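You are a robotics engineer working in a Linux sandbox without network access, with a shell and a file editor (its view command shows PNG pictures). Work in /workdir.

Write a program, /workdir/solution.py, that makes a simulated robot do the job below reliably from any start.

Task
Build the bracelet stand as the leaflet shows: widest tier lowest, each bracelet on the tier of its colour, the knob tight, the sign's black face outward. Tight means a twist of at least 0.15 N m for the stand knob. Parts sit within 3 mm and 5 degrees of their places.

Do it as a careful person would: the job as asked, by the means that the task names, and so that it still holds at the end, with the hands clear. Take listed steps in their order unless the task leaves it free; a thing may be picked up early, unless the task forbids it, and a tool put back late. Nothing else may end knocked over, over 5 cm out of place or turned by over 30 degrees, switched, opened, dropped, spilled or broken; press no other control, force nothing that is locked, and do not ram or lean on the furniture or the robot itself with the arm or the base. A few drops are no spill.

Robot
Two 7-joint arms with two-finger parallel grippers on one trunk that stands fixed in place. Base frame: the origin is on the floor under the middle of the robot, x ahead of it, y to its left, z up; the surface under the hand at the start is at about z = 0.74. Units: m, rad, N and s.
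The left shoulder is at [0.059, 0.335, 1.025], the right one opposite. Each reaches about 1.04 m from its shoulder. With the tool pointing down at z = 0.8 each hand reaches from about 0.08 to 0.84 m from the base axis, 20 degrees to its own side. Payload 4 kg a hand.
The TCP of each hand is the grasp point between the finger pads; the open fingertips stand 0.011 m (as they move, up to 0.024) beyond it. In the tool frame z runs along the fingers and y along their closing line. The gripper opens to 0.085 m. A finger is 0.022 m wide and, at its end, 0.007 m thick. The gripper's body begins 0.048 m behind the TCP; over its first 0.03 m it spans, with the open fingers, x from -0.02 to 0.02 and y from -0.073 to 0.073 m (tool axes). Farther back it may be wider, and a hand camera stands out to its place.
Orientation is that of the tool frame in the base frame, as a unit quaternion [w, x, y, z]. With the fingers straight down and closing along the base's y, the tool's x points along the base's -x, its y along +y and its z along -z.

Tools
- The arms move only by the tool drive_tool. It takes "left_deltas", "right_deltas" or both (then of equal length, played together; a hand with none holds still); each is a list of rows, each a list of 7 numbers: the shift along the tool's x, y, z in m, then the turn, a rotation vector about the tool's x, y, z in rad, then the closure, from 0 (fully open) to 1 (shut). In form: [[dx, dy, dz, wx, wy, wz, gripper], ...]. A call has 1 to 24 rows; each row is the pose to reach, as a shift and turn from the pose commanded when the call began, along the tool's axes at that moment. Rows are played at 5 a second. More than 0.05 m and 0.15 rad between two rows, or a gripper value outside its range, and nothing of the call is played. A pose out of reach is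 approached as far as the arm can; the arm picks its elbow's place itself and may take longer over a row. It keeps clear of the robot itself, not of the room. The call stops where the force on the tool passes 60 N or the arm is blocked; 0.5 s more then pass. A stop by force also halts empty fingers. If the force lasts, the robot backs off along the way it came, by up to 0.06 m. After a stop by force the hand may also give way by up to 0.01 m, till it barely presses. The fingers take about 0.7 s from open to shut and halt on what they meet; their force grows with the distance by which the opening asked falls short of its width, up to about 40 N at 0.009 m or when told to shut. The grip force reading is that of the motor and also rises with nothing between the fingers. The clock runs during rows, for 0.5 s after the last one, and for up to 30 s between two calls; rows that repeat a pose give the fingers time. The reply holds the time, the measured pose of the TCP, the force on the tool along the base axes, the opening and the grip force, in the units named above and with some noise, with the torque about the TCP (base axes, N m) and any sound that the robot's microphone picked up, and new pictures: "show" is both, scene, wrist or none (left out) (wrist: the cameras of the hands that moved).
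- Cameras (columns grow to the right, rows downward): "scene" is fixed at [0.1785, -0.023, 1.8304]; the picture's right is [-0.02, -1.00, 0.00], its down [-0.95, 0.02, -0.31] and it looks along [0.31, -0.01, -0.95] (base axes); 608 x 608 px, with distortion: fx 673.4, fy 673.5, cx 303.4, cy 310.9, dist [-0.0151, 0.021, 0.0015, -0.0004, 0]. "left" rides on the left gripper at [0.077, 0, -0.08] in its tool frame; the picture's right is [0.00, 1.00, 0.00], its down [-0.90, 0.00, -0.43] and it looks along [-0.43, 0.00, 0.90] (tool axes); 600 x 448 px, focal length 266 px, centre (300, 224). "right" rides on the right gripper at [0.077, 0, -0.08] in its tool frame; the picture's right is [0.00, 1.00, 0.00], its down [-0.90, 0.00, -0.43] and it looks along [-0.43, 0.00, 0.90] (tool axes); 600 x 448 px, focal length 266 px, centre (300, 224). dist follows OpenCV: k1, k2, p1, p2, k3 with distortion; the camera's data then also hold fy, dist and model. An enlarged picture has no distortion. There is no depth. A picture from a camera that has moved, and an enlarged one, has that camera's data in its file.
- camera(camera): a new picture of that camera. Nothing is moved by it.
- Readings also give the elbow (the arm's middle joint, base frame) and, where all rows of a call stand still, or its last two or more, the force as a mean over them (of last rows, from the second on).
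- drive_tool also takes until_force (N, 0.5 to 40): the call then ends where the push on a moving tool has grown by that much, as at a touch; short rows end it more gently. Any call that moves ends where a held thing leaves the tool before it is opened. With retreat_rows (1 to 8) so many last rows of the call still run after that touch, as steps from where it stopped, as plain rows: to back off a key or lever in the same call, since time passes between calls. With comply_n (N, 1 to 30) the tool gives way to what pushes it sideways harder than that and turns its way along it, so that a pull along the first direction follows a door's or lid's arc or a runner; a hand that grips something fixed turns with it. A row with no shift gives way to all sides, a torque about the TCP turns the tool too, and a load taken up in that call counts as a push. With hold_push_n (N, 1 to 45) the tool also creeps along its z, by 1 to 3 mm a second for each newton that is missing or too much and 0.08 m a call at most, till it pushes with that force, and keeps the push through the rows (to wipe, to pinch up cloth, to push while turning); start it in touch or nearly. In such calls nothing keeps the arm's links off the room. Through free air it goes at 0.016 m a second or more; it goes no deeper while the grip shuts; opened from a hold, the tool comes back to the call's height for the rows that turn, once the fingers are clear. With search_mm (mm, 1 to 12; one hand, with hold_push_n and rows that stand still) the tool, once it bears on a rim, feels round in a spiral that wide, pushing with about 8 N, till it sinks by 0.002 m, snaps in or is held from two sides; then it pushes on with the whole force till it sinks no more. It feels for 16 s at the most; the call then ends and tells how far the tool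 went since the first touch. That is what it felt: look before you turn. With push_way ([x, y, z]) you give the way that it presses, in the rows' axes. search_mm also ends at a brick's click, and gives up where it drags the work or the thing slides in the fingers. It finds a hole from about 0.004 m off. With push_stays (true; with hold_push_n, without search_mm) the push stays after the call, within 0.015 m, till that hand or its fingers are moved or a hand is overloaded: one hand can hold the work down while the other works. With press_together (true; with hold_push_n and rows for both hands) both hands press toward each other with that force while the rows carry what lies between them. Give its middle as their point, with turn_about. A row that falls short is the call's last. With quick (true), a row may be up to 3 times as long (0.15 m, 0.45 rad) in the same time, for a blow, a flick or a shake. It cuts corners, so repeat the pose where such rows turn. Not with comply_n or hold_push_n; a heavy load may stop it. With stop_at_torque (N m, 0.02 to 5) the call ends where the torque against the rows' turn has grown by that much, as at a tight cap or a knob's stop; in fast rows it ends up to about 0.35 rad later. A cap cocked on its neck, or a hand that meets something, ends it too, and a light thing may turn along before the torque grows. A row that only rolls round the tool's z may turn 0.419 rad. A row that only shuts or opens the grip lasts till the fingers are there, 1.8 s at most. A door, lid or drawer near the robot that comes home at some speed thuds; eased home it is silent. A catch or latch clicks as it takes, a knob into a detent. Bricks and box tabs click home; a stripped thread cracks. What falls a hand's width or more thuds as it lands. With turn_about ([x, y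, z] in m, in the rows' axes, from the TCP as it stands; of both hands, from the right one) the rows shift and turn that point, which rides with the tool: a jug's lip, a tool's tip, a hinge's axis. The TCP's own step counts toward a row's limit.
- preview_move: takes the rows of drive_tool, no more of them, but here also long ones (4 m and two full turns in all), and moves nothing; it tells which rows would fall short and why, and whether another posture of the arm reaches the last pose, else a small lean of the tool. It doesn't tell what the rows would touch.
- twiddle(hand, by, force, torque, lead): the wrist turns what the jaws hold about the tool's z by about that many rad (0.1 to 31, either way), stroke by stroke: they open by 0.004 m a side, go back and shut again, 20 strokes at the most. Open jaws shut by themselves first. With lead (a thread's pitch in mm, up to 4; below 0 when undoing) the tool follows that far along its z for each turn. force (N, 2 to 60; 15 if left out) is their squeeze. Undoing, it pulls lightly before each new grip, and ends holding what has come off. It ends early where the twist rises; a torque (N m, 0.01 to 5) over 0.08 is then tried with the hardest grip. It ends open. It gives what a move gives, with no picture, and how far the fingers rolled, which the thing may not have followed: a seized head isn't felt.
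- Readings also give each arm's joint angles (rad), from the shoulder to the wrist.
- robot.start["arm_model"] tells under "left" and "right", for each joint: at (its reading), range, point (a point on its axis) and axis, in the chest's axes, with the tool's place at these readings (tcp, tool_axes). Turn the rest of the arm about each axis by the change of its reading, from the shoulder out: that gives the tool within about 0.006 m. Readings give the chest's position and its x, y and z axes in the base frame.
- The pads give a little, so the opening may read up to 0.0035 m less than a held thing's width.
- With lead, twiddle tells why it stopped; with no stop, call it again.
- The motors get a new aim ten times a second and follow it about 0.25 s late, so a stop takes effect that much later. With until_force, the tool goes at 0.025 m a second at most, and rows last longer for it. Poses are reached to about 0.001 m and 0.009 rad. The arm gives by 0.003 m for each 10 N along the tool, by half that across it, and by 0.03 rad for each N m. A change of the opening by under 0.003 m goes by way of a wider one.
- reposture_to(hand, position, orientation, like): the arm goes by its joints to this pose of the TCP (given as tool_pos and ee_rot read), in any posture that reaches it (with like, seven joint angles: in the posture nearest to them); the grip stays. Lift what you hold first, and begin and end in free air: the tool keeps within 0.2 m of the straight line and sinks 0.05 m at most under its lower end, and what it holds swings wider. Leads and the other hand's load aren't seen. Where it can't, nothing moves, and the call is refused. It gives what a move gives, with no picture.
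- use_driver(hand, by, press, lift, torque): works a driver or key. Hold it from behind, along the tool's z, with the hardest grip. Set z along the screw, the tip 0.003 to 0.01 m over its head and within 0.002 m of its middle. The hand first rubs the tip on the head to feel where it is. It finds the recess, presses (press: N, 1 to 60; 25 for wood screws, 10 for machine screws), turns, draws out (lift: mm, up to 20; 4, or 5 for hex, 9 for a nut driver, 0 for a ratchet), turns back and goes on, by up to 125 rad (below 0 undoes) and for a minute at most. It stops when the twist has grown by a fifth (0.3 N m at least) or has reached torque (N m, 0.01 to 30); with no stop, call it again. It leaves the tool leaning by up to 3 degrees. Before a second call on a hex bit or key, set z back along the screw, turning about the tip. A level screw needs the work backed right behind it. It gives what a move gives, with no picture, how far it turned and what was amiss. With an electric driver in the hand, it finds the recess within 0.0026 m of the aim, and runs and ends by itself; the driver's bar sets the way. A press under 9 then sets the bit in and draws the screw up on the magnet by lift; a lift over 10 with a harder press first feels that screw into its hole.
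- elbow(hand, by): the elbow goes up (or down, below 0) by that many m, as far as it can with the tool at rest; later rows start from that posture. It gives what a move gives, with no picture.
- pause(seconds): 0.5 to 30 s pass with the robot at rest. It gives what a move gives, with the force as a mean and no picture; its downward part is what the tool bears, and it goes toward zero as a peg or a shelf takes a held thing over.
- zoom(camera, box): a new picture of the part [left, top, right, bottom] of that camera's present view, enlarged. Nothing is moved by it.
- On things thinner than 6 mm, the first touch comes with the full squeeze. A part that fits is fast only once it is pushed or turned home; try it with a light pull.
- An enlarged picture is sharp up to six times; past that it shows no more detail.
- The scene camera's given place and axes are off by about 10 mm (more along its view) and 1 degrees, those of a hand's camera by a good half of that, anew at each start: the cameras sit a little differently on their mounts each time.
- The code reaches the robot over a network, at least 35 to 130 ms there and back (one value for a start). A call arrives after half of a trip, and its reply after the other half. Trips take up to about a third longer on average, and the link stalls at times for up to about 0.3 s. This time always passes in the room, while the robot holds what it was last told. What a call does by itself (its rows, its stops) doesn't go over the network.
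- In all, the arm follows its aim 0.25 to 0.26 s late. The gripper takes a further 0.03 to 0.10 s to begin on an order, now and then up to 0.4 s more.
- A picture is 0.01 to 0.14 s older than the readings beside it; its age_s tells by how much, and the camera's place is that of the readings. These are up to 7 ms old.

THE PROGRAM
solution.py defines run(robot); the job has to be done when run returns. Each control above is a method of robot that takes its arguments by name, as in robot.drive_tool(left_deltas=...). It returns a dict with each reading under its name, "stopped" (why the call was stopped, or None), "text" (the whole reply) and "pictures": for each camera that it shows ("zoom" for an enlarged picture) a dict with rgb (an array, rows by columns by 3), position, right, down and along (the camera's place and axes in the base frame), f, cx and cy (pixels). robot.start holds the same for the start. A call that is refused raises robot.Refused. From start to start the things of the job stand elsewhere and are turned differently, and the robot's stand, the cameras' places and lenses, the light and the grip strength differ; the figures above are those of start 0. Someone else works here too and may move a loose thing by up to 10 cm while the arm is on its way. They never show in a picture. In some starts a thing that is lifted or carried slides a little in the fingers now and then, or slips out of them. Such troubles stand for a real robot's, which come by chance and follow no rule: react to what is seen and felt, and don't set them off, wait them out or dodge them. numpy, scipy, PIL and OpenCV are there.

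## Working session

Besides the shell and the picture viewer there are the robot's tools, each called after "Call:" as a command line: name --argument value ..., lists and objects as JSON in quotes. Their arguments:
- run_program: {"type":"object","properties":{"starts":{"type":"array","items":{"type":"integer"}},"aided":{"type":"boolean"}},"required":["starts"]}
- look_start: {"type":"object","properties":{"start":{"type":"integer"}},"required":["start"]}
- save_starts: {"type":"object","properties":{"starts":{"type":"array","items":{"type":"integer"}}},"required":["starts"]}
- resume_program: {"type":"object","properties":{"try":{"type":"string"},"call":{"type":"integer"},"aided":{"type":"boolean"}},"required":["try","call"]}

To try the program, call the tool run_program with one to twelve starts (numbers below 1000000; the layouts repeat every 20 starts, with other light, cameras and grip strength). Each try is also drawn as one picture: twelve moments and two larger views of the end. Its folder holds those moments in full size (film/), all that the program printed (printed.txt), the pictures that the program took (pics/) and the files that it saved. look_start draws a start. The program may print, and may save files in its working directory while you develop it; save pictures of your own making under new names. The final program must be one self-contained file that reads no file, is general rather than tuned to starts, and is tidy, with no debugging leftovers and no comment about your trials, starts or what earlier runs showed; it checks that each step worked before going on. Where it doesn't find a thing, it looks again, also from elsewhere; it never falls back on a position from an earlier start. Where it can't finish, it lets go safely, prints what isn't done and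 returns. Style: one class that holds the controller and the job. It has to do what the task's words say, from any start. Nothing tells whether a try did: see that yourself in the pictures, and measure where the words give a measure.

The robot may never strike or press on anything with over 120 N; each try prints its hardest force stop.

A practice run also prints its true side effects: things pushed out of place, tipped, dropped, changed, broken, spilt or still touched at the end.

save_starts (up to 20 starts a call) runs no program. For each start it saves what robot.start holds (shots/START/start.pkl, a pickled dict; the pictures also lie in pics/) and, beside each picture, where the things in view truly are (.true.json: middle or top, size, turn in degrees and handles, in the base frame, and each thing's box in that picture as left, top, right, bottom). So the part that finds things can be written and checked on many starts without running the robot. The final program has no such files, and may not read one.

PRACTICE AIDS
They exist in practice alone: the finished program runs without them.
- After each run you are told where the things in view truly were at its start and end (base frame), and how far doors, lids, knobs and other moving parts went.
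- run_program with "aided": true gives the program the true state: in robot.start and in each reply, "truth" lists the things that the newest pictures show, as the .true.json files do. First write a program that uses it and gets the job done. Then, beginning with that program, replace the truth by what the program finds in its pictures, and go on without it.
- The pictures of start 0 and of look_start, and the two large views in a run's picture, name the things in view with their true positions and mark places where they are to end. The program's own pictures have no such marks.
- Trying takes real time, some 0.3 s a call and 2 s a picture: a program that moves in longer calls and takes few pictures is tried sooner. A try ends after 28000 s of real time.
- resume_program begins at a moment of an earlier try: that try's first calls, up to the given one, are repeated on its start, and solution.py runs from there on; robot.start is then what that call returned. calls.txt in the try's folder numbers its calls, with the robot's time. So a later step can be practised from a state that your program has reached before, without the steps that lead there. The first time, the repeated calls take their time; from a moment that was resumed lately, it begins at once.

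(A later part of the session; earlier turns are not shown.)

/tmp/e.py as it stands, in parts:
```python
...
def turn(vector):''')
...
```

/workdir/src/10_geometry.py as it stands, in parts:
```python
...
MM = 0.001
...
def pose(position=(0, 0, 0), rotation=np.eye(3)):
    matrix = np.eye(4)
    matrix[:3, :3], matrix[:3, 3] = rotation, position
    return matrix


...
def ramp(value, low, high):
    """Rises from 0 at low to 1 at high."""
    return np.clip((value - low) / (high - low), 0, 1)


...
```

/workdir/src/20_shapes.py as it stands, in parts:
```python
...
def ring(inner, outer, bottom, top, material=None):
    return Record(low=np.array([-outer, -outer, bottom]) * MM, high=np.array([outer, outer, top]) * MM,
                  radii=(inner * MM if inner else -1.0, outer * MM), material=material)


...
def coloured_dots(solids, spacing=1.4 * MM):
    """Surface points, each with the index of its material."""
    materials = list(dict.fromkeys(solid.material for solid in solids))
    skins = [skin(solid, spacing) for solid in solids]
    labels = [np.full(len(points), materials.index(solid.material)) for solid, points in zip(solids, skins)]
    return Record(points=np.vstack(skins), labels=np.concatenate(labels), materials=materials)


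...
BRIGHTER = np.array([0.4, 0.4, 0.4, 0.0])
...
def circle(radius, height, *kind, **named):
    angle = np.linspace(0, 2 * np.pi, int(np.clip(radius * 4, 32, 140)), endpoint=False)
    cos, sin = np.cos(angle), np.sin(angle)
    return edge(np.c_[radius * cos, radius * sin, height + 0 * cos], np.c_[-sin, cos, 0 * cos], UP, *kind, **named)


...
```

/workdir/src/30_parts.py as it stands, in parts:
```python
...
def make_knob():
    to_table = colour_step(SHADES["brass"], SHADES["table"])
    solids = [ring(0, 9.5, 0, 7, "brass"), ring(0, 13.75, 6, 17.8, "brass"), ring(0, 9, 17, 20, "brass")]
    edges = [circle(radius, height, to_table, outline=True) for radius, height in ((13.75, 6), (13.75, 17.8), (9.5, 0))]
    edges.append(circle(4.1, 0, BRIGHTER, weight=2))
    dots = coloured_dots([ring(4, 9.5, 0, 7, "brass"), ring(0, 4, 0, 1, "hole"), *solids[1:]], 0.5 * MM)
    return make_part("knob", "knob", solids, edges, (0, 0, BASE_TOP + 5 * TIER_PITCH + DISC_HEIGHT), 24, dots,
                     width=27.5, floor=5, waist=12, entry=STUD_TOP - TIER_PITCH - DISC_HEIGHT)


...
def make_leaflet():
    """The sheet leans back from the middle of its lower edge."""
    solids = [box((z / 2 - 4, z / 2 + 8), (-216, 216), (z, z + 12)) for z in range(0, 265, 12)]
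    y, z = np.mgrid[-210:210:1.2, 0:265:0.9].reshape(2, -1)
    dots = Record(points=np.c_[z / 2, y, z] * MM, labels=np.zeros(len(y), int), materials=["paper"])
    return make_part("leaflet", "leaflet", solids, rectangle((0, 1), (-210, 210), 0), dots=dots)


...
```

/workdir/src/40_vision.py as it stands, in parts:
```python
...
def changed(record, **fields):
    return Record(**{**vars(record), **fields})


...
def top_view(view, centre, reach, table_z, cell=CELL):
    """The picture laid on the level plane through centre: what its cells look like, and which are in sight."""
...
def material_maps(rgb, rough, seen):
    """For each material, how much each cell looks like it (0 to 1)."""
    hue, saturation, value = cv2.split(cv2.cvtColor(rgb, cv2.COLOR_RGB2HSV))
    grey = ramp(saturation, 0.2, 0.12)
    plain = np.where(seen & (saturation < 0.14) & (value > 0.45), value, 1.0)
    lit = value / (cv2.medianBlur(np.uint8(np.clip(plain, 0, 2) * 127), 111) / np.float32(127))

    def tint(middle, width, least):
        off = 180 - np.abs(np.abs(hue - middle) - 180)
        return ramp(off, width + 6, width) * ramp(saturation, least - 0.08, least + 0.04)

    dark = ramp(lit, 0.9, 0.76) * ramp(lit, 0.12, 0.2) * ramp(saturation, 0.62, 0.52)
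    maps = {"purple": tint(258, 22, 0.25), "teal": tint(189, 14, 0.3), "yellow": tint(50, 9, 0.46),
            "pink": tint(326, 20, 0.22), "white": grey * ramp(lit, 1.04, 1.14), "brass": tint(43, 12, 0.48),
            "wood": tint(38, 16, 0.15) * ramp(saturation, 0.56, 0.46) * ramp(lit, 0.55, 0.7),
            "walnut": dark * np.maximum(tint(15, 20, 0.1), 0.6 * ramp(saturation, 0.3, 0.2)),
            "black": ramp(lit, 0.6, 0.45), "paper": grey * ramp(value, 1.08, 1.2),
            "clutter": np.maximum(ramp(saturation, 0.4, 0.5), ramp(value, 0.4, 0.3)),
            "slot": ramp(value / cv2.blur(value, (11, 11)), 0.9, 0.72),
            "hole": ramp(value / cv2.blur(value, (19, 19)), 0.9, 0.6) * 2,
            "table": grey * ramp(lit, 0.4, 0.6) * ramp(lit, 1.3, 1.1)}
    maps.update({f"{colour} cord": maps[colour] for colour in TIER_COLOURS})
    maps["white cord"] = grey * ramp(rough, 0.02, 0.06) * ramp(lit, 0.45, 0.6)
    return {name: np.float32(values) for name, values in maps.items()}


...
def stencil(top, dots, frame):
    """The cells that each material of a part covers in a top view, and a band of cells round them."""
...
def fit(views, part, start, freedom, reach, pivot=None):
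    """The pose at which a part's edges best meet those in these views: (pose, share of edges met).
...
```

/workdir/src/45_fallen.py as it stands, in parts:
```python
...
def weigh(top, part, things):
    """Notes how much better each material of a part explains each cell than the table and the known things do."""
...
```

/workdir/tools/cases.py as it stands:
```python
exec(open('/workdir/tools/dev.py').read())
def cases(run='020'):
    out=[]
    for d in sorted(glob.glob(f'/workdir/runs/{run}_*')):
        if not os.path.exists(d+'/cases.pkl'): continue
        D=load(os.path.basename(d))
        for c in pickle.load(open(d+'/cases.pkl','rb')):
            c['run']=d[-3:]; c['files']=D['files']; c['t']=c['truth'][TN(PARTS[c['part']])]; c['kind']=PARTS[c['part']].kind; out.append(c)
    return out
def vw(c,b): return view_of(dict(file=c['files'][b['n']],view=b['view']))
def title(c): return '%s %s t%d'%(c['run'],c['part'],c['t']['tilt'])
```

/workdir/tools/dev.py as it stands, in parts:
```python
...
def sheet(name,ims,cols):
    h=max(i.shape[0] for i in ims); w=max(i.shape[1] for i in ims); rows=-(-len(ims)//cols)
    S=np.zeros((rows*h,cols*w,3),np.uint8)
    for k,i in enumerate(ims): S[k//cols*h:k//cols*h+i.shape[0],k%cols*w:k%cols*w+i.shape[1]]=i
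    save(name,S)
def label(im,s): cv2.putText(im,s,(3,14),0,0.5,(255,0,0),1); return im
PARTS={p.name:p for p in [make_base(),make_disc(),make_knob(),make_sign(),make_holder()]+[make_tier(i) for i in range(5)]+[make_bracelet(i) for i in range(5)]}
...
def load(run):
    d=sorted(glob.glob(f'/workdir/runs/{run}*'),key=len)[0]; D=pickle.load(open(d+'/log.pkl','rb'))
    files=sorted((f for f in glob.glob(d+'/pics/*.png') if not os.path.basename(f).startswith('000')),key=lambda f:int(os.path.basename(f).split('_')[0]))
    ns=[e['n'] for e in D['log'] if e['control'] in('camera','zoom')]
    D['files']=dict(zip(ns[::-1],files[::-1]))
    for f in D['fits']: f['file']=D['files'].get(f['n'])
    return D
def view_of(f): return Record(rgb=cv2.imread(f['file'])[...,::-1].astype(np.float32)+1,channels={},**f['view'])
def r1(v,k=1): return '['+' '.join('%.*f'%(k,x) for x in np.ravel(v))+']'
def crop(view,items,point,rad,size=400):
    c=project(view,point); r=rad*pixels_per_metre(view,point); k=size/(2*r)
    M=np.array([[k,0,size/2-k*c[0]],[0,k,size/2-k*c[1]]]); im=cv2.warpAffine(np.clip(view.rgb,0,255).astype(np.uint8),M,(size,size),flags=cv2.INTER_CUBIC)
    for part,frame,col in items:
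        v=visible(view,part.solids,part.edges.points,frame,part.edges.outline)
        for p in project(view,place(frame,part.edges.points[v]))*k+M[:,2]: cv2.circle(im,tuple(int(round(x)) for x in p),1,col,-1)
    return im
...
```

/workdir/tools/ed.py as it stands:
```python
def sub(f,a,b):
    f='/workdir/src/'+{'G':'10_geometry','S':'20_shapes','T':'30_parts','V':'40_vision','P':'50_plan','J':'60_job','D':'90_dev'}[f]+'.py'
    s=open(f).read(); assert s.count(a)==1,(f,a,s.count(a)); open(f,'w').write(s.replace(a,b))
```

```bash
cd /workdir && cat /tmp/six.py; echo ------; cat /tmp/loc.py; echo -----; cat tools/dev.py; ls runs | tail -30
```

```text
exec(open('/workdir/tools/cases.py').read())
import sys
PARTS['leaflet']=make_leaflet()
def known(c): return [changed(PARTS[n],pose=p) for n,p in c['poses'].items() if p is not None]
ims=[]; rng=np.random.default_rng(0)
for c in cases():
    if c['kind'] not in sys.argv[1]: continue
    part=PARTS[c['part']]; z=c['table_z']; th=known(c); t0=time.time()
    centre=np.array(c['t']['centre'])+rng.normal(0,0.008 if part.kind!='knob' else 0.004,3)
    views=[vw(c,b) for b in c['views']]; zooms=[vw(c,b) for b in c['zooms']]
    cell=0.0007 if part.kind=='knob' else CELL
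    tops=[weigh(top_view(v,centre,70*cell,z,cell),part,th) for v in views]
    res=candidates(tops,part,centre,z)
    fits=[fit(zooms if len(sys.argv)>3 else views,part,g,np.array([3*MM]*3+[8*DEG]*2+[8*DEG*(part.kind=='sign')]),3*MM,g@pose(middle_of(part))) for s,g in res]
    k=np.argmax([s*(1+sh) for (s,g),(f,sh) in zip(res,fits)]); f=fits[k][0]; e=place(f,middle_of(part))-c['t']['centre']
    print(title(c).ljust(24),'err',r1(e*1e3,0),'lean %.0f'%np.degrees(lean_of(f)),'|',*['%.0f/%.0f>%.2f/%.0f'%(s,np.degrees(lean_of(g)),sh,np.degrees(lean_of(h))) for (s,g),(h,sh) in zip(res,fits)],'%.0fs'%(time.time()-t0),flush=True)
    for v in views: ims.append(label(crop(v,[(part,f,(0,255,0))],np.array(c['t']['centre']),1.5*np.abs(part.cloud[:,:2]).max()+0.008,200),title(c)))
sheet(sys.argv[2],ims,9)
------
exec(open('/workdir/tools/cases.py').read())
import sys
PARTS['leaflet']=make_leaflet()
def known(c): return [changed(PARTS[n],pose=p) for n,p in c['poses'].items() if p is not None]
ims=[]
for c in cases():
    part=PARTS[c['part']]; v=vw(c,c['after']); z=c['table_z']; th=known(c)
    top=weigh(top_view(v,np.r_[TABLE_MIDDLE,z+0.012],0.66,z),part,th)
    heights=np.maximum(height_map(np.vstack([place(t.pose,t.cloud) for t in th if t.kind!='leaflet'])),z)
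    spots=top.points[::2,::2].copy(); spots[...,2]=heights[map_cells(spots)]+0.012
    g=np.max([np.maximum(x,0) for x in top.gains.values()],0)
    r=np.abs(part.cloud[:,:2]).max()
    s=sample(cv2.GaussianBlur(g,(0,0),0.6*r/CELL),cells_of(top,spots)[...,::-1])
    d=np.linalg.norm(spots[...,:2]-c['spot'][:2],axis=-1); w=s/(1+(d/0.15)**2)
    i=np.unravel_index(np.argmax(w),w.shape); e=spots[i]-c['t']['centre']
    far=np.linalg.norm(spots[...,:2]-c['t']['centre'][:2],axis=-1)>0.07
    print(title(c).ljust(26),'err',r1(e*1e3,0),'s %.2f'%s[i],'rival %.2f (w %.2f)'%(s[far].max(),w[far].max()),'BAD' if np.linalg.norm(e[:2])>0.03 else '')
-----
import pickle,json,time,glob
exec(''.join(open(f).read() for f in sorted(glob.glob('/workdir/src/[1-7]*.py'))))
TN=lambda p:{'base':'stand base','knob':'stand knob','sign':'size sign','sign holder':'size sign','leaflet':'bracelet stand leaflet'}.get(p.name,p.name.replace(' bracelet',' sample bracelet'))
def truepose(p,t):
    y=np.radians(t['yaw']); c=np.array([*t['centre'][:2],t['foot_top_z'][0]])
    if p.kind in('base','sign','holder','leaflet'): y+=np.pi/2
    T=upright(c,y)
    if p.kind=='base': T=T@pose((0.019,0,0))
    if p.kind=='bracelet': T=T@pose((-0.0022,0,0.002))
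    if p.kind=='leaflet': T=T@pose((-0.0965,0,0))
    if p.kind=='holder': T=T@pose((0,0,-0.004))
    return T
def overlay(view,items,scale=1,white=200):
    im=np.clip(view.rgb*(white if view.rgb.max()<10 else 1),0,255).astype(np.uint8)
    im=cv2.resize(im,None,fx=scale,fy=scale,interpolation=cv2.INTER_CUBIC)
    for part,frame,col in items:
        v=visible(view,part.solids,part.edges.points,frame,part.edges.outline)
        for p in project(view,place(frame,part.edges.points[v])):
            cv2.circle(im,tuple(int(x) for x in np.round((p+0.5)*scale-0.5)),0 if scale<2 else 1,col,-1)
    return im
def save(name,im): cv2.imwrite(name,im[...,::-1])
def sheet(name,ims,cols):
    h=max(i.shape[0] for i in ims); w=max(i.shape[1] for i in ims); rows=-(-len(ims)//cols)
    S=np.zeros((rows*h,cols*w,3),np.uint8)
    for k,i in enumerate(ims): S[k//cols*h:k//cols*h+i.shape[0],k%cols*w:k%cols*w+i.shape[1]]=i
    save(name,S)
def label(im,s): cv2.putText(im,s,(3,14),0,0.5,(255,0,0),1); return im
PARTS={p.name:p for p in [make_base(),make_disc(),make_knob(),make_sign(),make_holder()]+[make_tier(i) for i in range(5)]+[make_bracelet(i) for i in range(5)]}
import os
def load(run):
    d=sorted(glob.glob(f'/workdir/runs/{run}*'),key=len)[0]; D=pickle.load(open(d+'/log.pkl','rb'))
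    files=sorted((f for f in glob.glob(d+'/pics/*.png') if not os.path.basename(f).startswith('000')),key=lambda f:int(os.path.basename(f).split('_')[0]))
    ns=[e['n'] for e in D['log'] if e['control'] in('camera','zoom')]
    D['files']=dict(zip(ns[::-1],files[::-1]))
    for f in D['fits']: f['file']=D['files'].get(f['n'])
    return D
def view_of(f): return Record(rgb=cv2.imread(f['file'])[...,::-1].astype(np.float32)+1,channels={},**f['view'])
def r1(v,k=1): return '['+' '.join('%.*f'%(k,x) for x in np.ravel(v))+']'
def crop(view,items,point,rad,size=400):
    c=project(view,point); r=rad*pixels_per_metre(view,point); k=size/(2*r)
    M=np.array([[k,0,size/2-k*c[0]],[0,k,size/2-k*c[1]]]); im=cv2.warpAffine(np.clip(view.rgb,0,255).astype(np.uint8),M,(size,size),flags=cv2.INTER_CUBIC)
    for part,frame,col in items:
        v=visible(view,part.solids,part.edges.points,frame,part.edges.outline)
        for p in project(view,place(frame,part.edges.points[v]))*k+M[:,2]: cv2.circle(im,tuple(int(round(x)) for x in p),1,col,-1)
    return im
def scatter(x,y,c=None,name='',size=380):
    im=np.full((size,size,3),255,np.uint8); x,y=np.array(x,float),np.array(y,float)
    X=30+(x-x.min())/(np.ptp(x)+1e-9)*(size-40); Y=size-25-(y-y.min())/(np.ptp(y)+1e-9)*(size-50)
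    C=cv2.applyColorMap(np.uint8((c-c.min())/(np.ptp(c)+1e-9)*255)[:,None],cv2.COLORMAP_JET)[:,0,::-1] if c is not None else np.zeros((len(x),3))
    for a,b,k in zip(X,Y,C): cv2.circle(im,(int(a),int(b)),2,tuple(int(v) for v in k),-1)
    cv2.putText(im,'%s x %.2f..%.2f y %.2f..%.2f'%(name,x.min(),x.max(),y.min(),y.max()),(3,14),0,0.4,(0,0,0),1); return im
018_start107
018_start110
018_start114
018_start115
018_start116
018_start117
019_start100
019_start101
019_start102
019_start104
019_start105
019_start106
019_start112
019_start115
019_start116
019_start117
019_start118
019_start119
020_start200
020_start201
020_start202
020_start203
020_start205
020_start207
020_start208
020_start209
020_start210
020_start211
020_start213
020_start214
```

```bash
cd /workdir && grep -H "slipped" runs/01[0-9]_*/printed.txt | sed 's/runs\///' | head -40; echo; ls runs | sed 's/_.*//' | uniq -c | tr '\n' ' '; echo; cat tools/summ.sh; cat tools/events.py | head -40
```

```text
013_start18/printed.txt:knob: it slipped out of the fingers
013_start4/printed.txt:knob: it slipped out of the fingers
017_start17/printed.txt:knob: it slipped out of the fingers
018_start102/printed.txt:yellow tier: it slipped out of the fingers
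018_start102/printed.txt:yellow tier: it slipped out of the fingers
018_start102/printed.txt:sign: it slipped out of the fingers
018_start106/printed.txt:yellow tier: it slipped out of the fingers
018_start106/printed.txt:yellow tier: it slipped out of the fingers
019_start102/printed.txt:yellow tier: it slipped out of the fingers
019_start104/printed.txt:purple tier: it slipped out of the fingers
019_start106/printed.txt:white tier: it slipped out of the fingers
019_start118/printed.txt:teal tier: it slipped out of the fingers

      1 002       1 003       1 004       1 005       1 006       1 007       1 008       1 009       1 010       1 011       2 012      12 013       6 016       4 017      12 018      12 019      12 020 
#!/bin/bash
# summ.sh RUN : errors and odd replies
for d in /workdir/runs/$1*; do echo "--- $(basename $d) $(grep 'end cpu' $d/dev.txt | cut -c1-60) reach:$(grep -c 'out of reach' $d/dev.txt) leant:$(grep -c 'leant' $d/dev.txt) work_in:$(grep -c ' work_in' $d/dev.txt) corr:$(grep -c '== .* False' $d/dev.txt)"; grep -E '!!|REFUSED|says' $d/dev.txt | sed -E 's/hardest press of base, trunk or arm so far: [0-9]+ N( \| )?//; s/drive_tool says: //' | grep -v -E 'fingers rolled.*strokes: [0-9]+$|first touch|torque asked|torque grew|out of reach|leant|says: *$|^ *[0-9]+ +[0-9.]+ *$|changed by as much|force on the' | cut -c1-${2:-110} | head -12; done
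exec(open('/workdir/tools/dev.py').read())
import sys
for d in sorted(glob.glob('/workdir/runs/%s*'%sys.argv[1])):
    D=load(os.path.basename(d)); last={}; out=[]
    for e in D['log']:
        r=e['reply']
        for t in r.get('truth') or []:
            c=np.array(t['centre']); o=last.get(t['name'])
            if o is not None and np.linalg.norm(c-o)>0.012 and t['foot_top_z'][0]<0.745 and last[t['name'],'z']<0.745:
                out.append('%d %s %dmm'%(e['n'],t['name'].replace(' sample',''),np.linalg.norm(c-o)*1e3))
            last[t['name']]=c; last[t['name'],'z']=t['foot_top_z'][0]
        if 'heard' in r['text'] or 'left the tool' in r['text']: out.append('%d <%s>'%(e['n'],'thud' if 'thud' in r['text'] else 'left' if 'left the' in r['text'] else 'sound'))
    print(os.path.basename(d),'; '.join(out))
```

```bash
cd /workdir && cat tools/plancheck.py; diff -r src src_019 | head -150
```

```text
exec(open('/workdir/tools/dev.py').read())
import sys
class Fake:
    def __init__(s,i): s.start=pickle.load(open(f'/workdir/shots/{i}/start.pkl','rb'))
def truth(i):
    T={}
    for c in ('scene','left','right'):
        for t in json.load(open(f'/workdir/shots/{i}/pics/000_{c}.true.json'))['things']: T[t['name']]=t
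    return T
class B(StandBuilder):
    def move(s,h,*p):
        rows=np.array(in_rows([s.commanded[h],*p])); e=posture(h,rows).effort
        s.worst=max(s.worst,e.max()); s.legs.append('%.1f'%e.max()); s.commanded[h]=p[-1]
def yl(T): return 'y%.0f l%.0f'%(np.degrees(tool_yaw(T)),180-np.degrees(lean_of(T)))
def setup(i):
    b=B(Fake(i)); T=truth(i); b.doubt=0
    for t in b.things:
        if TN(t) in T: t.pose=truepose(t,T[TN(t)])
    return b
def reset(b):
    b.worst=0; b.legs=[]
    for h in HANDS: b.commanded[h]=rest_pose(h); b.opening[h]=FULL_OPENING
def turning(b,p):
    reset(b); t0=time.time()
    h,g,rest=b.plan_turning(p,HANDS); t0=time.time()-t0
    b.opening[h]=room_for(width_of(p,g)); b.travel(h,shifted(p.pose@g,UP*HOVER)); b.move(h,p.pose@g)
    b.held=Record(part=p,local=inverse(g),width=width_of(p,g)); b.rise(h,0.03); b.travel(h,shifted(rest@g,UP*0.025)); b.move(h,rest@g); b.held=None
    s='TURN %s %s take %s put %s w%.0f legs %s at %s yaw rel %.0f lean %.0f (%.1fs)'%(p.name,h,yl(p.pose@g),yl(rest@g),width_of(p,g)*1e3,' '.join(b.legs),r1(rest[:3,3],2),np.degrees(wrapped(yaw_of(rest)-yaw_of(b.base.pose))),np.degrees(lean_of(rest)),t0)
    p.pose=rest; return s
if __name__=='__main__':
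  for i in map(int,sys.argv[1].split(',')) if len(sys.argv)>1 and sys.argv[1] else range(20):
    b=setup(i)
    if b.base.pose is None: print(i,'no base'); continue
    out=[]
    for p in b.steps:
        if p.pose is not None and (len(sys.argv)<3 or p.kind in sys.argv[2]):
            for _ in range(3):
                if b.awkward(p): out.append(turning(b,p))
            reset(b)
            h,g,seat=b.plan(p,HANDS)
            v=b.viewpoint(h,p,p.pose@g); b.travel(h,v)
            _,g,seat=b.plan(p,[h]); b.opening[h]=room_for(width_of(p,g))
            b.travel(h,shifted(p.pose@g,UP*HOVER)); b.move(h,p.pose@g)
            ct=crowding(b.heights(p),hand_cloud(b.opening[h]),p.pose[2,3]+p.floor-2*MM)(h,p.pose@g)
            cv=crowding(b.heights(),hand_cloud(FULL_OPENING))(h,v)
            b.held=Record(part=p,local=inverse(g)); b.rise(h,0.03)
            b.travel(h,vantage(p,b.placing(seat))); b.move(h,b.placing(seat))
            cp=crowding(b.heights(p),hand_cloud(b.opening[h]),(b.base.pose@seat)[2,3]+p.floor-2*MM)(h,b.placing(seat))
            b.held=None
            if b.worst>0.8 or max(ct,cv,cp)>0.6 or p is b.sign or abs(yaw_of(seat))>0.01 and p.kind=='bracelet':
                out.append('%s %s %s seat %.0f legs %s crowd v%s t%s p%s view %s'%(p.name,h,yl(p.pose@g),np.degrees(yaw_of(seat)),' '.join(b.legs),cv,ct,cp,yl(v)))
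        p.pose=b.base.pose@p.seat; p.mounted=True
    print(i,'\n   '.join(out),flush=True)
diff -r src/10_geometry.py src_019/10_geometry.py
24,31d23
< def unit(vectors):
<     return vectors / np.maximum(np.linalg.norm(vectors, axis=-1, keepdims=True), 1e-9)
< 
< 
< def dot(first, second):
<     return (first * second).sum(-1)
< 
< 
diff -r src/20_shapes.py src_019/20_shapes.py
35c35
< def coloured_dots(solids, spacing=1.4 * MM):
---
> def coloured_dots(solids):
38c38
<     skins = [skin(solid, spacing) for solid in solids]
---
>     skins = [skin(solid, 1.4 * MM) for solid in solids]
49,56c49,50
< # Channels: logarithms of red, green and blue, and the texture that marks braided cord.
< ANY = np.zeros(4)
< BRIGHTER = np.array([0.4, 0.4, 0.4, 0.0])
< SMOOTHER = np.array([0.0, 0.0, 0.0, -1.0])
< 
< 
< def edge(points, tangents, face, contrast=ANY, outline=False, weight=1):
<     """Points along an edge, running anticlockwise round the face (given by its normal) whose rim it is.
---
> def edge(points, tangents, contrast, outline, weight):
>     """Points along an edge, running anticlockwise round the face whose rim it is.
62,64c56,63
<     return Record(points=points * MM, tangents=tangents, face=np.tile(face, (count, 1)),
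<                   contrast=np.tile(contrast, (count, 1)), outline=np.full(count, outline),
<                   weight=np.full(count, float(weight)))
---
>     return Record(points=points * MM, tangents=tangents, contrast=np.tile(contrast, (count, 1)),
>                   outline=np.full(count, outline), weight=np.full(count, float(weight)))
> 
> 
> # Channels: logarithms of red, green and blue, and the texture that marks braided cord.
> ANY = np.zeros(4)
> BRIGHTER = np.array([0.4, 0.4, 0.4, 0.0])
> SMOOTHER = np.array([0.0, 0.0, 0.0, -1.0])
73c72
< def circle(radius, height, *kind, **named):
---
> def circle(radius, height, contrast=ANY, outline=False, weight=1):
76c75,84
<     return edge(np.c_[radius * cos, radius * sin, height + 0 * cos], np.c_[-sin, cos, 0 * cos], UP, *kind, **named)
---
>     return edge(np.c_[radius * cos, radius * sin, height + 0 * cos], np.c_[-sin, cos, 0 * cos],
>                 contrast, outline, weight)
> 
> 
> def line(start, end, contrast=ANY, outline=False, weight=1):
>     start, end = np.array(start, float), np.array(end, float)
>     length = np.linalg.norm(end - start)
>     along = np.linspace(0.12, 0.88, int(np.clip(length / 1.5, 10, 40)))
>     return edge(start + np.outer(along, end - start), np.tile((end - start) / length, (len(along), 1)),
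>                 contrast, outline, weight)
80,87c88
<     corners = np.array(corners, float)
<     sides = np.roll(corners, -1, 0) - corners
<     edges = []
<     for corner, side in zip(corners, sides):
<         along = np.linspace(0.12, 0.88, int(np.clip(np.linalg.norm(side) / 1.5, 10, 40)))
<         tangents = np.tile(unit(side), (len(along), 1))
<         edges.append(edge(corner + np.outer(along, side), tangents, unit(np.cross(*sides[:2])), *kind, **named))
<     return edges
---
>     return [line(corners[i - 1], corners[i], *kind, **named) for i in range(len(corners))]
diff -r src/30_parts.py src_019/30_parts.py
73,75c73
<     edges.append(circle(4.1, 0, BRIGHTER, weight=2))
<     dots = coloured_dots([ring(4, 9.5, 0, 7, "brass"), ring(0, 4, 0, 1, "hole"), *solids[1:]], 0.5 * MM)
<     return make_part("knob", "knob", solids, edges, (0, 0, BASE_TOP + 5 * TIER_PITCH + DISC_HEIGHT), 24, dots,
---
>     return make_part("knob", "knob", solids, edges, (0, 0, BASE_TOP + 5 * TIER_PITCH + DISC_HEIGHT), 24,
85,87c83,84
<     face = np.array([(-2.5, 34.6, 0), (-2.5, -34.6, 0), (-2.5, -34.6, 51.6), (-2.5, 34.6, 51.6)])
<     edges = (polygon(face, BRIGHTER) + rectangle((-2.3, 2.3), (-34.8, 34.8), 51.7)
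<              + polygon(face * (-1, -1, 1), colour_step(SHADES["wood"], SHADES["table"]), outline=True))
---
>     face = polygon([(-2.5, 34.6, 0), (-2.5, -34.6, 0), (-2.5, -34.6, 51.6), (-2.5, 34.6, 51.6)], BRIGHTER)
>     edges = face + rectangle((-2.3, 2.3), (-34.8, 34.8), 51.7)
106c103
<     return make_part("leaflet", "leaflet", solids, rectangle((0, 1), (-210, 210), 0), dots=dots)
---
>     return make_part("leaflet", "leaflet", solids, [line((0, 210, 0), (0, -210, 0))], dots=dots)
diff -r src/40_vision.py src_019/40_vision.py
86c86
< def top_view(view, centre, reach, table_z, cell=CELL):
---
> def top_view(view, centre, reach, table_z):
88c88
<     steps = np.arange(-round(reach / cell), round(reach / cell) + 1) * cell
---
>     steps = np.arange(-round(reach / CELL), round(reach / CELL) + 1) * CELL
94,95c94,95
<     colours, rough = (sample(cv2.GaussianBlur(image, (0, 0), 0.35 * cell * scale), pixels) for image in (rgb, rough))
<     top = Record(view=view, cell=cell, points=points, pixels=pixels, seen=np.float32(in_picture(view, pixels)))
---
>     colours, rough = (sample(cv2.GaussianBlur(image, (0, 0), 0.35 * CELL * scale), pixels) for image in (rgb, rough))
>     top = Record(view=view, points=points, pixels=pixels, seen=np.float32(in_picture(view, pixels)))
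123,125c123
<             "slot": ramp(value / cv2.blur(value, (11, 11)), 0.9, 0.72),
<             "hole": ramp(value / cv2.blur(value, (19, 19)), 0.9, 0.6) * 2,
<             "table": grey * ramp(lit, 0.4, 0.6) * ramp(lit, 1.3, 1.1)}
---
>             "slot": ramp(value / cv2.blur(value, (11, 11)), 0.9, 0.72)}
131,137d128
< def cells_of(top, points):
<     """The rows and columns at which points show in a top view."""
<     eye, corner = top.view.camera[:3, 3], top.points[0, 0]
<     slope = (points[..., :2] - eye[:2]) / np.maximum(eye[2] - points[..., 2:], 0.01)
<     return (eye[:2] + slope * (eye[2] - corner[2]) - corner[:2]) / top.cell
< 
< 
139a131
>     eye, level = top.view.camera[:3, 3], top.points[0, 0, 2]
141,142c133,134
<     flat = cells_of(top, points) - (frame[:2, 3] - top.points[0, 0, :2]) / top.cell
<     half = int(np.abs(flat).max()) + 6
---
>     flat = eye[:2] + (points[:, :2] - eye[:2]) * (eye[2] - level) / (eye[2] - points[:, 2:]) - frame[:2, 3]
>     half = int(np.abs(flat).max() / CELL) + 6
144c136
<     row, column = (np.round(flat[order]).astype(int) + half).T
---
>     row, column = (np.round(flat[order] / CELL).astype(int) + half).T
224,225c216,217
< def match_edges(view, part, frame, reach):
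<     """Pairs the edge points that show with the strongest fitting edge within reach of each."""
---
> def match_edges(view, part, frame, shown, reach):
>     """Pairs the shown edge points with the strongest fitting edge within reach of each."""
227d218
<     shown = visible(view, part.solids, edges.points, frame, edges.outline)
232,233c223
<     facing = np.sign(dot(place(inverse(frame), view.camera[:3, 3]) - edges.points, edges.face))
<     normal = unit(tangent[:, ::-1] * [-1, 1]) * facing[:, None]
---
>     normal = tangent[:, ::-1] * [-1, 1] / np.maximum(np.linalg.norm(tangent, axis=1, keepdims=True), 1e-9)
247c237
<                   weight=(edges.weight * ramp(peak, 0.02, 0.12))[used], possible=edges.weight[shown].sum(), scale=scale)
---
>                   weight=(edges.weight * ramp(peak, 0.02, 0.12))[used], scale=scale)
250,251c240,241
< def fit(views, part, start, freedom, reach, pivot=None):
```

```bash
cd /workdir && cat > /tmp/refit.py <<'E'
exec(open('/workdir/tools/dev.py').read())
import sys
rows={}
for d in sorted(glob.glob('/workdir/runs/019_*')):
    D=load(os.path.basename(d))
    for f in D['fits']:
        p=PARTS[f['part']]
        if p.kind not in sys.argv[1] or f['truth'] is None or f['file'] is None: continue
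        v=view_of(f); g,s=fit([v],p,f['start'],f['free'],f['reach'],f['pivot'])
        key=(p.kind,r1(f['free'][:3]*1e3),r1(f['reach']*1e3))
        rows.setdefault(key,[]).append([np.linalg.norm((f['found']-f['truth'])[:2,3])*1e3,np.linalg.norm((g-f['truth'])[:2,3])*1e3,(f['found']-f['truth'])[2,3]*1e3,(g-f['truth'])[2,3]*1e3,f['share'],s])
for k,r in rows.items():
    r=np.array(r); print(k,len(r),'xy old/new mean',r1(r[:,:2].mean(0),2),'max',r1(r[:,:2].max(0),2),'z',r1(r[:,2:4].mean(0),2),'share min',r1(r[:,4:].min(0),2),'mean',r1(r[:,4:].mean(0),2))
E
time python3 /tmp/refit.py knob,sign
python3 - <<'E'
exec(open('/workdir/tools/ed.py').read())
sub('T','''    solids = [ring(0, 9.5, 0, 7, "brass"), ring(0, 13.75, 6, 17.8, "brass"), ring(0, 9, 17, 20, "brass")]
    edges = [circle(radius, height, to_table, outline=True) for radius, height in ((13.75, 6), (13.75, 17.8), (9.5, 0))]
    edges.append(circle(4.1, 0, BRIGHTER, weight=2))
    dots = coloured_dots([ring(4, 9.5, 0, 7, "brass"), ring(0, 4, 0, 1, "hole"), *solids[1:]], 0.5 * MM)
''','''    solids = [ring(0, 9, 0, 7, "brass"), ring(0, 13.75, 6, 17.8, "brass"), ring(0, 9, 17, 21, "brass")]
    edges = [circle(radius, height, to_table, outline=True) for radius, height in ((9, 0), (13.75, 6), (13.75, 17.8), (9, 21))]
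    edges.append(circle(4.4, 0, BRIGHTER, weight=2))
    dots = coloured_dots([ring(4.4, 9, 0, 7, "brass"), ring(0, 4.4, 0, 1, "hole"), *solids[1:]], 0.5 * MM)
''')
E
python3 /tmp/refit.py knob; time python3 /tmp/six.py knob /tmp/a.png
```

```text
('knob', '[10.0 10.0 0.3]', '[6.0]') 24 xy old/new mean [0.91 0.91] max [1.57 1.57] z [-0.20 -0.20] share min [0.49 0.49] mean [0.66 0.66]
('knob', '[10.0 10.0 0.3]', '[4.0]') 12 xy old/new mean [0.39 0.39] max [0.66 0.66] z [-0.21 -0.21] share min [0.70 0.70] mean [0.78 0.78]
('knob', '[5.0 5.0 0.3]', '[3.0]') 12 xy old/new mean [0.80 0.80] max [1.25 1.25] z [-0.22 -0.22] share min [0.42 0.42] mean [0.55 0.55]
('knob', '[6.0 1.0 4.0]', '[5.0]') 12 xy old/new mean [1.08 1.08] max [1.66 1.66] z [-0.65 -0.65] share min [0.63 0.60] mean [0.78 0.77]
('knob', '[1.5 1.5 5.0]', '[5.0]') 12 xy old/new mean [0.82 0.82] max [1.44 1.44] z [-1.49 -1.49] share min [0.63 0.63] mean [0.90 0.90]
('sign', '[10.0 10.0 0.3]', '[6.0]') 28 xy old/new mean [0.68 0.67] max [7.71 7.67] z [-0.23 -0.24] share min [0.53 0.54] mean [0.80 0.81]
('sign', '[10.0 10.0 0.3]', '[4.0]') 14 xy old/new mean [0.39 0.38] max [0.92 0.84] z [-0.29 -0.29] share min [0.79 0.70] mean [0.84 0.81]
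('sign', '[5.0 5.0 0.3]', '[3.0]') 14 xy old/new mean [0.56 0.51] max [0.88 0.86] z [-0.30 -0.30] share min [0.48 0.45] mean [0.67 0.63]
('sign', '[0.5 1.0 6.0]', '[5.0]') 12 xy old/new mean [0.89 0.84] max [1.69 1.65] z [-0.63 -0.58] share min [0.75 0.74] mean [0.94 0.94]
('knob', '[10.0 10.0 0.3]', '[6.0]') 24 xy old/new mean [0.91 0.91] max [1.57 1.57] z [-0.20 -0.20] share min [0.49 0.49] mean [0.66 0.66]
('knob', '[10.0 10.0 0.3]', '[4.0]') 12 xy old/new mean [0.39 0.39] max [0.66 0.66] z [-0.21 -0.21] share min [0.70 0.70] mean [0.78 0.78]
('knob', '[5.0 5.0 0.3]', '[3.0]') 12 xy old/new mean [0.80 0.83] max [1.25 1.57] z [-0.22 -0.22] share min [0.42 0.42] mean [0.55 0.54]
('knob', '[6.0 1.0 4.0]', '[5.0]') 12 xy old/new mean [1.08 1.11] max [1.66 1.57] z [-0.65 -0.36] share min [0.63 0.46] mean [0.78 0.57]
('knob', '[1.5 1.5 5.0]', '[5.0]') 12 xy old/new mean [0.82 0.82] max [1.44 1.44] z [-1.49 -1.49] share min [0.63 0.63] mean [0.90 0.90]
200 knob t180            err [-0 1 -0] lean 179 | 4578/178>0.70/179 3853/55>0.51/53 3776/47>0.38/47 3681/88>0.34/86 7s
201 knob t0              err [1 1 -1] lean 4 | 4227/0>0.51/4 3967/42>0.53/39 3920/160>0.29/159 3906/158>0.30/157 7s
202 knob t180            err [2 0 1] lean 176 | 4634/176>0.63/176 4316/0>0.57/3 4127/48>0.47/46 3902/128>0.35/130 7s
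203 knob t0              err [-0 0 2] lean 39 | 4483/2>0.48/3 4217/40>0.59/39 4094/153>0.34/152 4061/144>0.29/142 7s
205 knob t154            err [0 0 0] lean 147 | 3341/151>0.55/147 2998/45>0.26/47 2986/15>0.42/17 2879/147>0.29/148 7s
207 knob t0              err [-2 0 -0] lean 4 | 4209/2>0.43/4 3882/90>0.34/92 3873/90>0.37/90 3865/90>0.35/90 8s
208 knob t0              err [-0 -0 2] lean 39 | 4257/86>0.52/84 4165/41>0.60/39 4146/12>0.60/12 3986/105>0.43/104 7s
209 knob t84             err [-1 1 -0] lean 78 | 3611/82>0.52/78 3391/51>0.39/52 3384/92>0.29/91 3379/82>0.28/82 7s
210 knob t0              err [-0 -0 2] lean 35 | 4269/86>0.54/85 4163/35>0.60/35 4150/42>0.51/41 4134/78>0.47/77 7s
211 knob t0              err [0 1 0] lean 6 | 4550/6>0.57/6 4252/64>0.48/63 4197/149>0.33/152 4149/142>0.33/145 9s
213 knob t0              err [-0 1 2] lean 36 | 4092/84>0.58/83 4062/84>0.52/83 4046/37>0.69/36 4006/4>0.51/6 10s
214 knob t0              err [0 -1 2] lean 32 | 4065/86>0.54/85 3989/31>0.61/32 3961/68>0.51/68 3956/90>0.39/88 9s
real	0m51.970s
user	0m51.713s
sys	0m0.389s

real	1m34.572s
user	1m38.196s
sys	0m0.224s
```

```bash
cd /workdir && cat > /tmp/kn.py <<'E'
exec(open('/workdir/tools/cases.py').read())
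PARTS['leaflet']=make_leaflet()
def known(c): return [changed(PARTS[n],pose=p) for n,p in c['poses'].items() if p is not None]
ims=[]
for c in cases():
    if c['kind']!='knob' or c['run'] not in('210','213','214','202'): continue
    part=PARTS['knob']; z=c['table_z']; centre=np.array(c['t']['centre'])
    T=pose(np.r_[centre[:2],c['t']['foot_top_z'][0]])
    if c['run']=='202': T=pose(np.r_[centre[:2],c['t']['foot_top_z'][1]],turn([np.pi,0,0]))
    for b,zb in zip(c['views'],c['zooms']):
        v=vw(c,b); top=weigh(top_view(v,centre,0.049,z,0.0007),part,known(c))
        reg=stencil(top,part.dots,T)[0]['brass']; h=len(reg)//2
        g=np.uint8(np.clip(top.gains['brass']*127+128,0,255)); im=cv2.cvtColor(cv2.resize(g[35:106,35:106],(213,213),interpolation=cv2.INTER_NEAREST),cv2.COLOR_GRAY2RGB)
        m=np.zeros((141,141),np.uint8); m[70-h:71+h,70-h:71+h]=reg
        m=cv2.resize(m[35:106,35:106],(213,213),interpolation=cv2.INTER_NEAREST); cv2.drawContours(im,cv2.findContours(m,cv2.RETR_LIST,cv2.CHAIN_APPROX_NONE)[0],-1,(255,0,0),1)
        ims+=[label(crop(vw(c,zb),[(part,T,(0,255,0))],centre,0.025,213),title(c)),im]
sheet('/tmp/a.png',ims,6)
E
python3 /tmp/kn.py
```

```text
(no output)
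```

View /tmp/a.png

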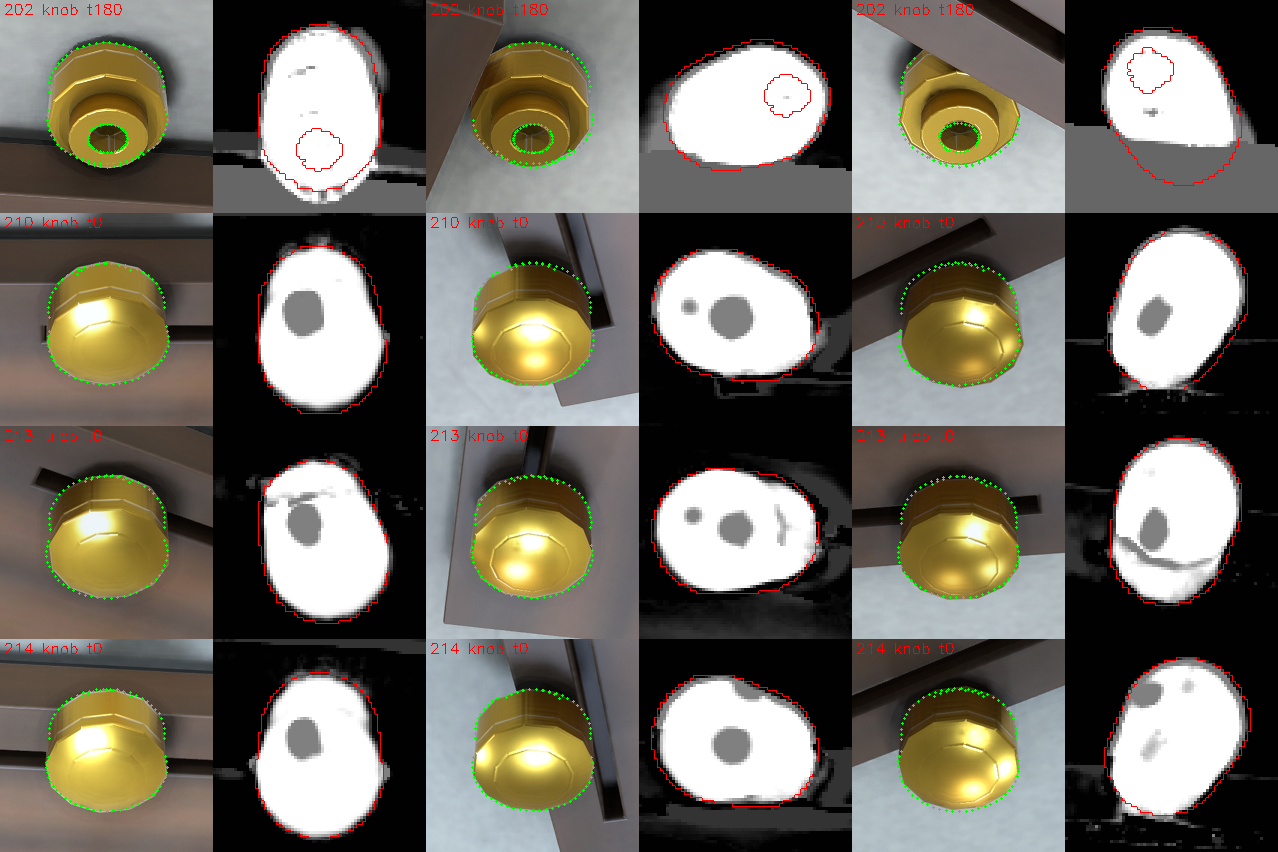

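```bash
cd /workdir && python3 - <<'E'
exec(open('/workdir/tools/ed.py').read())
sub('V','''"hole": ramp(value / cv2.blur(value, (19, 19)), 0.9, 0.6) * 2,''','''"hole": 3 * ramp(value / around, 0.85, 0.55),''')
sub('V','''    def tint(middle''','''    lines = (np.ones((1, 21)), np.ones((21, 1)), np.eye(15), np.eye(15)[::-1])
    around = np.min([cv2.morphologyEx(value, cv2.MORPH_CLOSE, np.uint8(line)) for line in lines], 0)

    def tint(middle''')
sub('V','''/ np.float32(127))

    lines''','''/ np.float32(127))
    lines''')
E
time python3 /tmp/six.py knob /tmp/a.png;  python3 /tmp/six.py knob /tmp/a.png z
```

```text
200 knob t180            err [-0 1 -0] lean 179 | 4988/178>0.70/179 3853/55>0.51/53 3776/47>0.38/47 3681/88>0.34/86 8s
201 knob t0              err [1 1 -1] lean 4 | 4227/0>0.51/4 3967/42>0.53/39 3920/160>0.29/159 3906/158>0.30/157 7s
202 knob t180            err [1 1 -0] lean 173 | 5083/176>0.62/173 4560/161>0.58/165 4316/0>0.57/3 4127/48>0.47/46 8s
203 knob t0              err [-1 -1 2] lean 49 | 4483/2>0.48/3 4297/51>0.56/49 4217/40>0.59/39 4075/153>0.34/152 9s
205 knob t154            err [0 0 0] lean 148 | 3672/155>0.54/148 3029/88>0.29/87 2998/45>0.26/47 2986/15>0.42/17 8s
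207 knob t0              err [-2 0 -0] lean 4 | 4209/2>0.43/4 3950/38>0.49/37 3867/90>0.37/90 3861/90>0.38/89 8s
208 knob t0              err [-0 -0 2] lean 39 | 4196/76>0.47/77 4165/41>0.60/39 4146/12>0.60/12 3925/133>0.31/133 8s
209 knob t84             err [-1 1 -0] lean 77 | 3616/80>0.50/77 3391/51>0.39/52 3381/87>0.25/85 3379/82>0.28/82 7s
210 knob t0              err [-0 -0 2] lean 35 | 4163/35>0.60/35 4154/76>0.45/76 4150/42>0.51/41 4106/72>0.42/72 8s
211 knob t0              err [0 1 0] lean 6 | 4550/6>0.57/6 4252/64>0.48/63 4195/149>0.33/152 4111/142>0.33/145 10s
213 knob t0              err [-0 1 2] lean 36 | 4046/37>0.69/36 4025/76>0.58/79 4021/78>0.53/78 4006/4>0.51/6 9s
214 knob t0              err [0 -1 2] lean 32 | 3989/31>0.61/32 3960/67>0.51/68 3958/68>0.51/68 3955/40>0.58/39 7s
200 knob t180            err [-0 0 0] lean 179 | 4988/178>0.79/179 3853/55>0.38/52 3776/47>0.36/47 3681/88>0.27/88 10s
201 knob t0              err [-1 1 -0] lean 2 | 4227/0>0.61/2 3967/42>0.38/41 3920/160>0.27/159 3906/158>0.26/157 10s
202 knob t180            err [1 0 0] lean 179 | 5083/176>0.91/179 4560/161>0.56/167 4316/0>0.84/1 4127/48>0.41/44 10s
203 knob t0              err [-0 -0 1] lean 2 | 4483/2>0.78/2 4297/51>0.45/48 4217/40>0.41/38 4075/153>0.26/155 8s
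205 knob t154            err [-0 -0 1] lean 152 | 3672/155>0.92/152 3029/88>0.23/86 2998/45>0.33/46 2986/15>0.49/16 11s
207 knob t0              err [-1 0 0] lean 1 | 4209/2>0.61/1 3950/38>0.41/37 3867/90>0.32/88 3861/90>0.27/89 11s
208 knob t0              err [-0 -0 1] lean 6 | 4196/76>0.39/76 4165/41>0.46/41 4146/12>0.72/6 3925/133>0.29/130 10s
209 knob t84             err [-0 1 1] lean 81 | 3616/80>0.67/81 3391/51>0.31/51 3381/87>0.28/90 3379/82>0.21/84 10s
210 knob t0              err [-1 -0 2] lean 42 | 4163/35>0.44/35 4154/76>0.39/75 4150/42>0.44/42 4106/72>0.33/71 10s
211 knob t0              err [0 0 1] lean 3 | 4550/6>0.70/3 4252/64>0.33/64 4195/149>0.26/154 4111/142>0.29/141 12s
213 knob t0              err [-0 0 0] lean 3 | 4046/37>0.46/37 4025/76>0.37/75 4021/78>0.38/77 4006/4>0.74/3 9s
214 knob t0              err [1 -0 1] lean 40 | 3989/31>0.39/32 3960/67>0.37/71 3958/68>0.35/68 3955/40>0.48/40 9s
real	1m40.247s
user	1m43.859s
sys	0m0.256s
```

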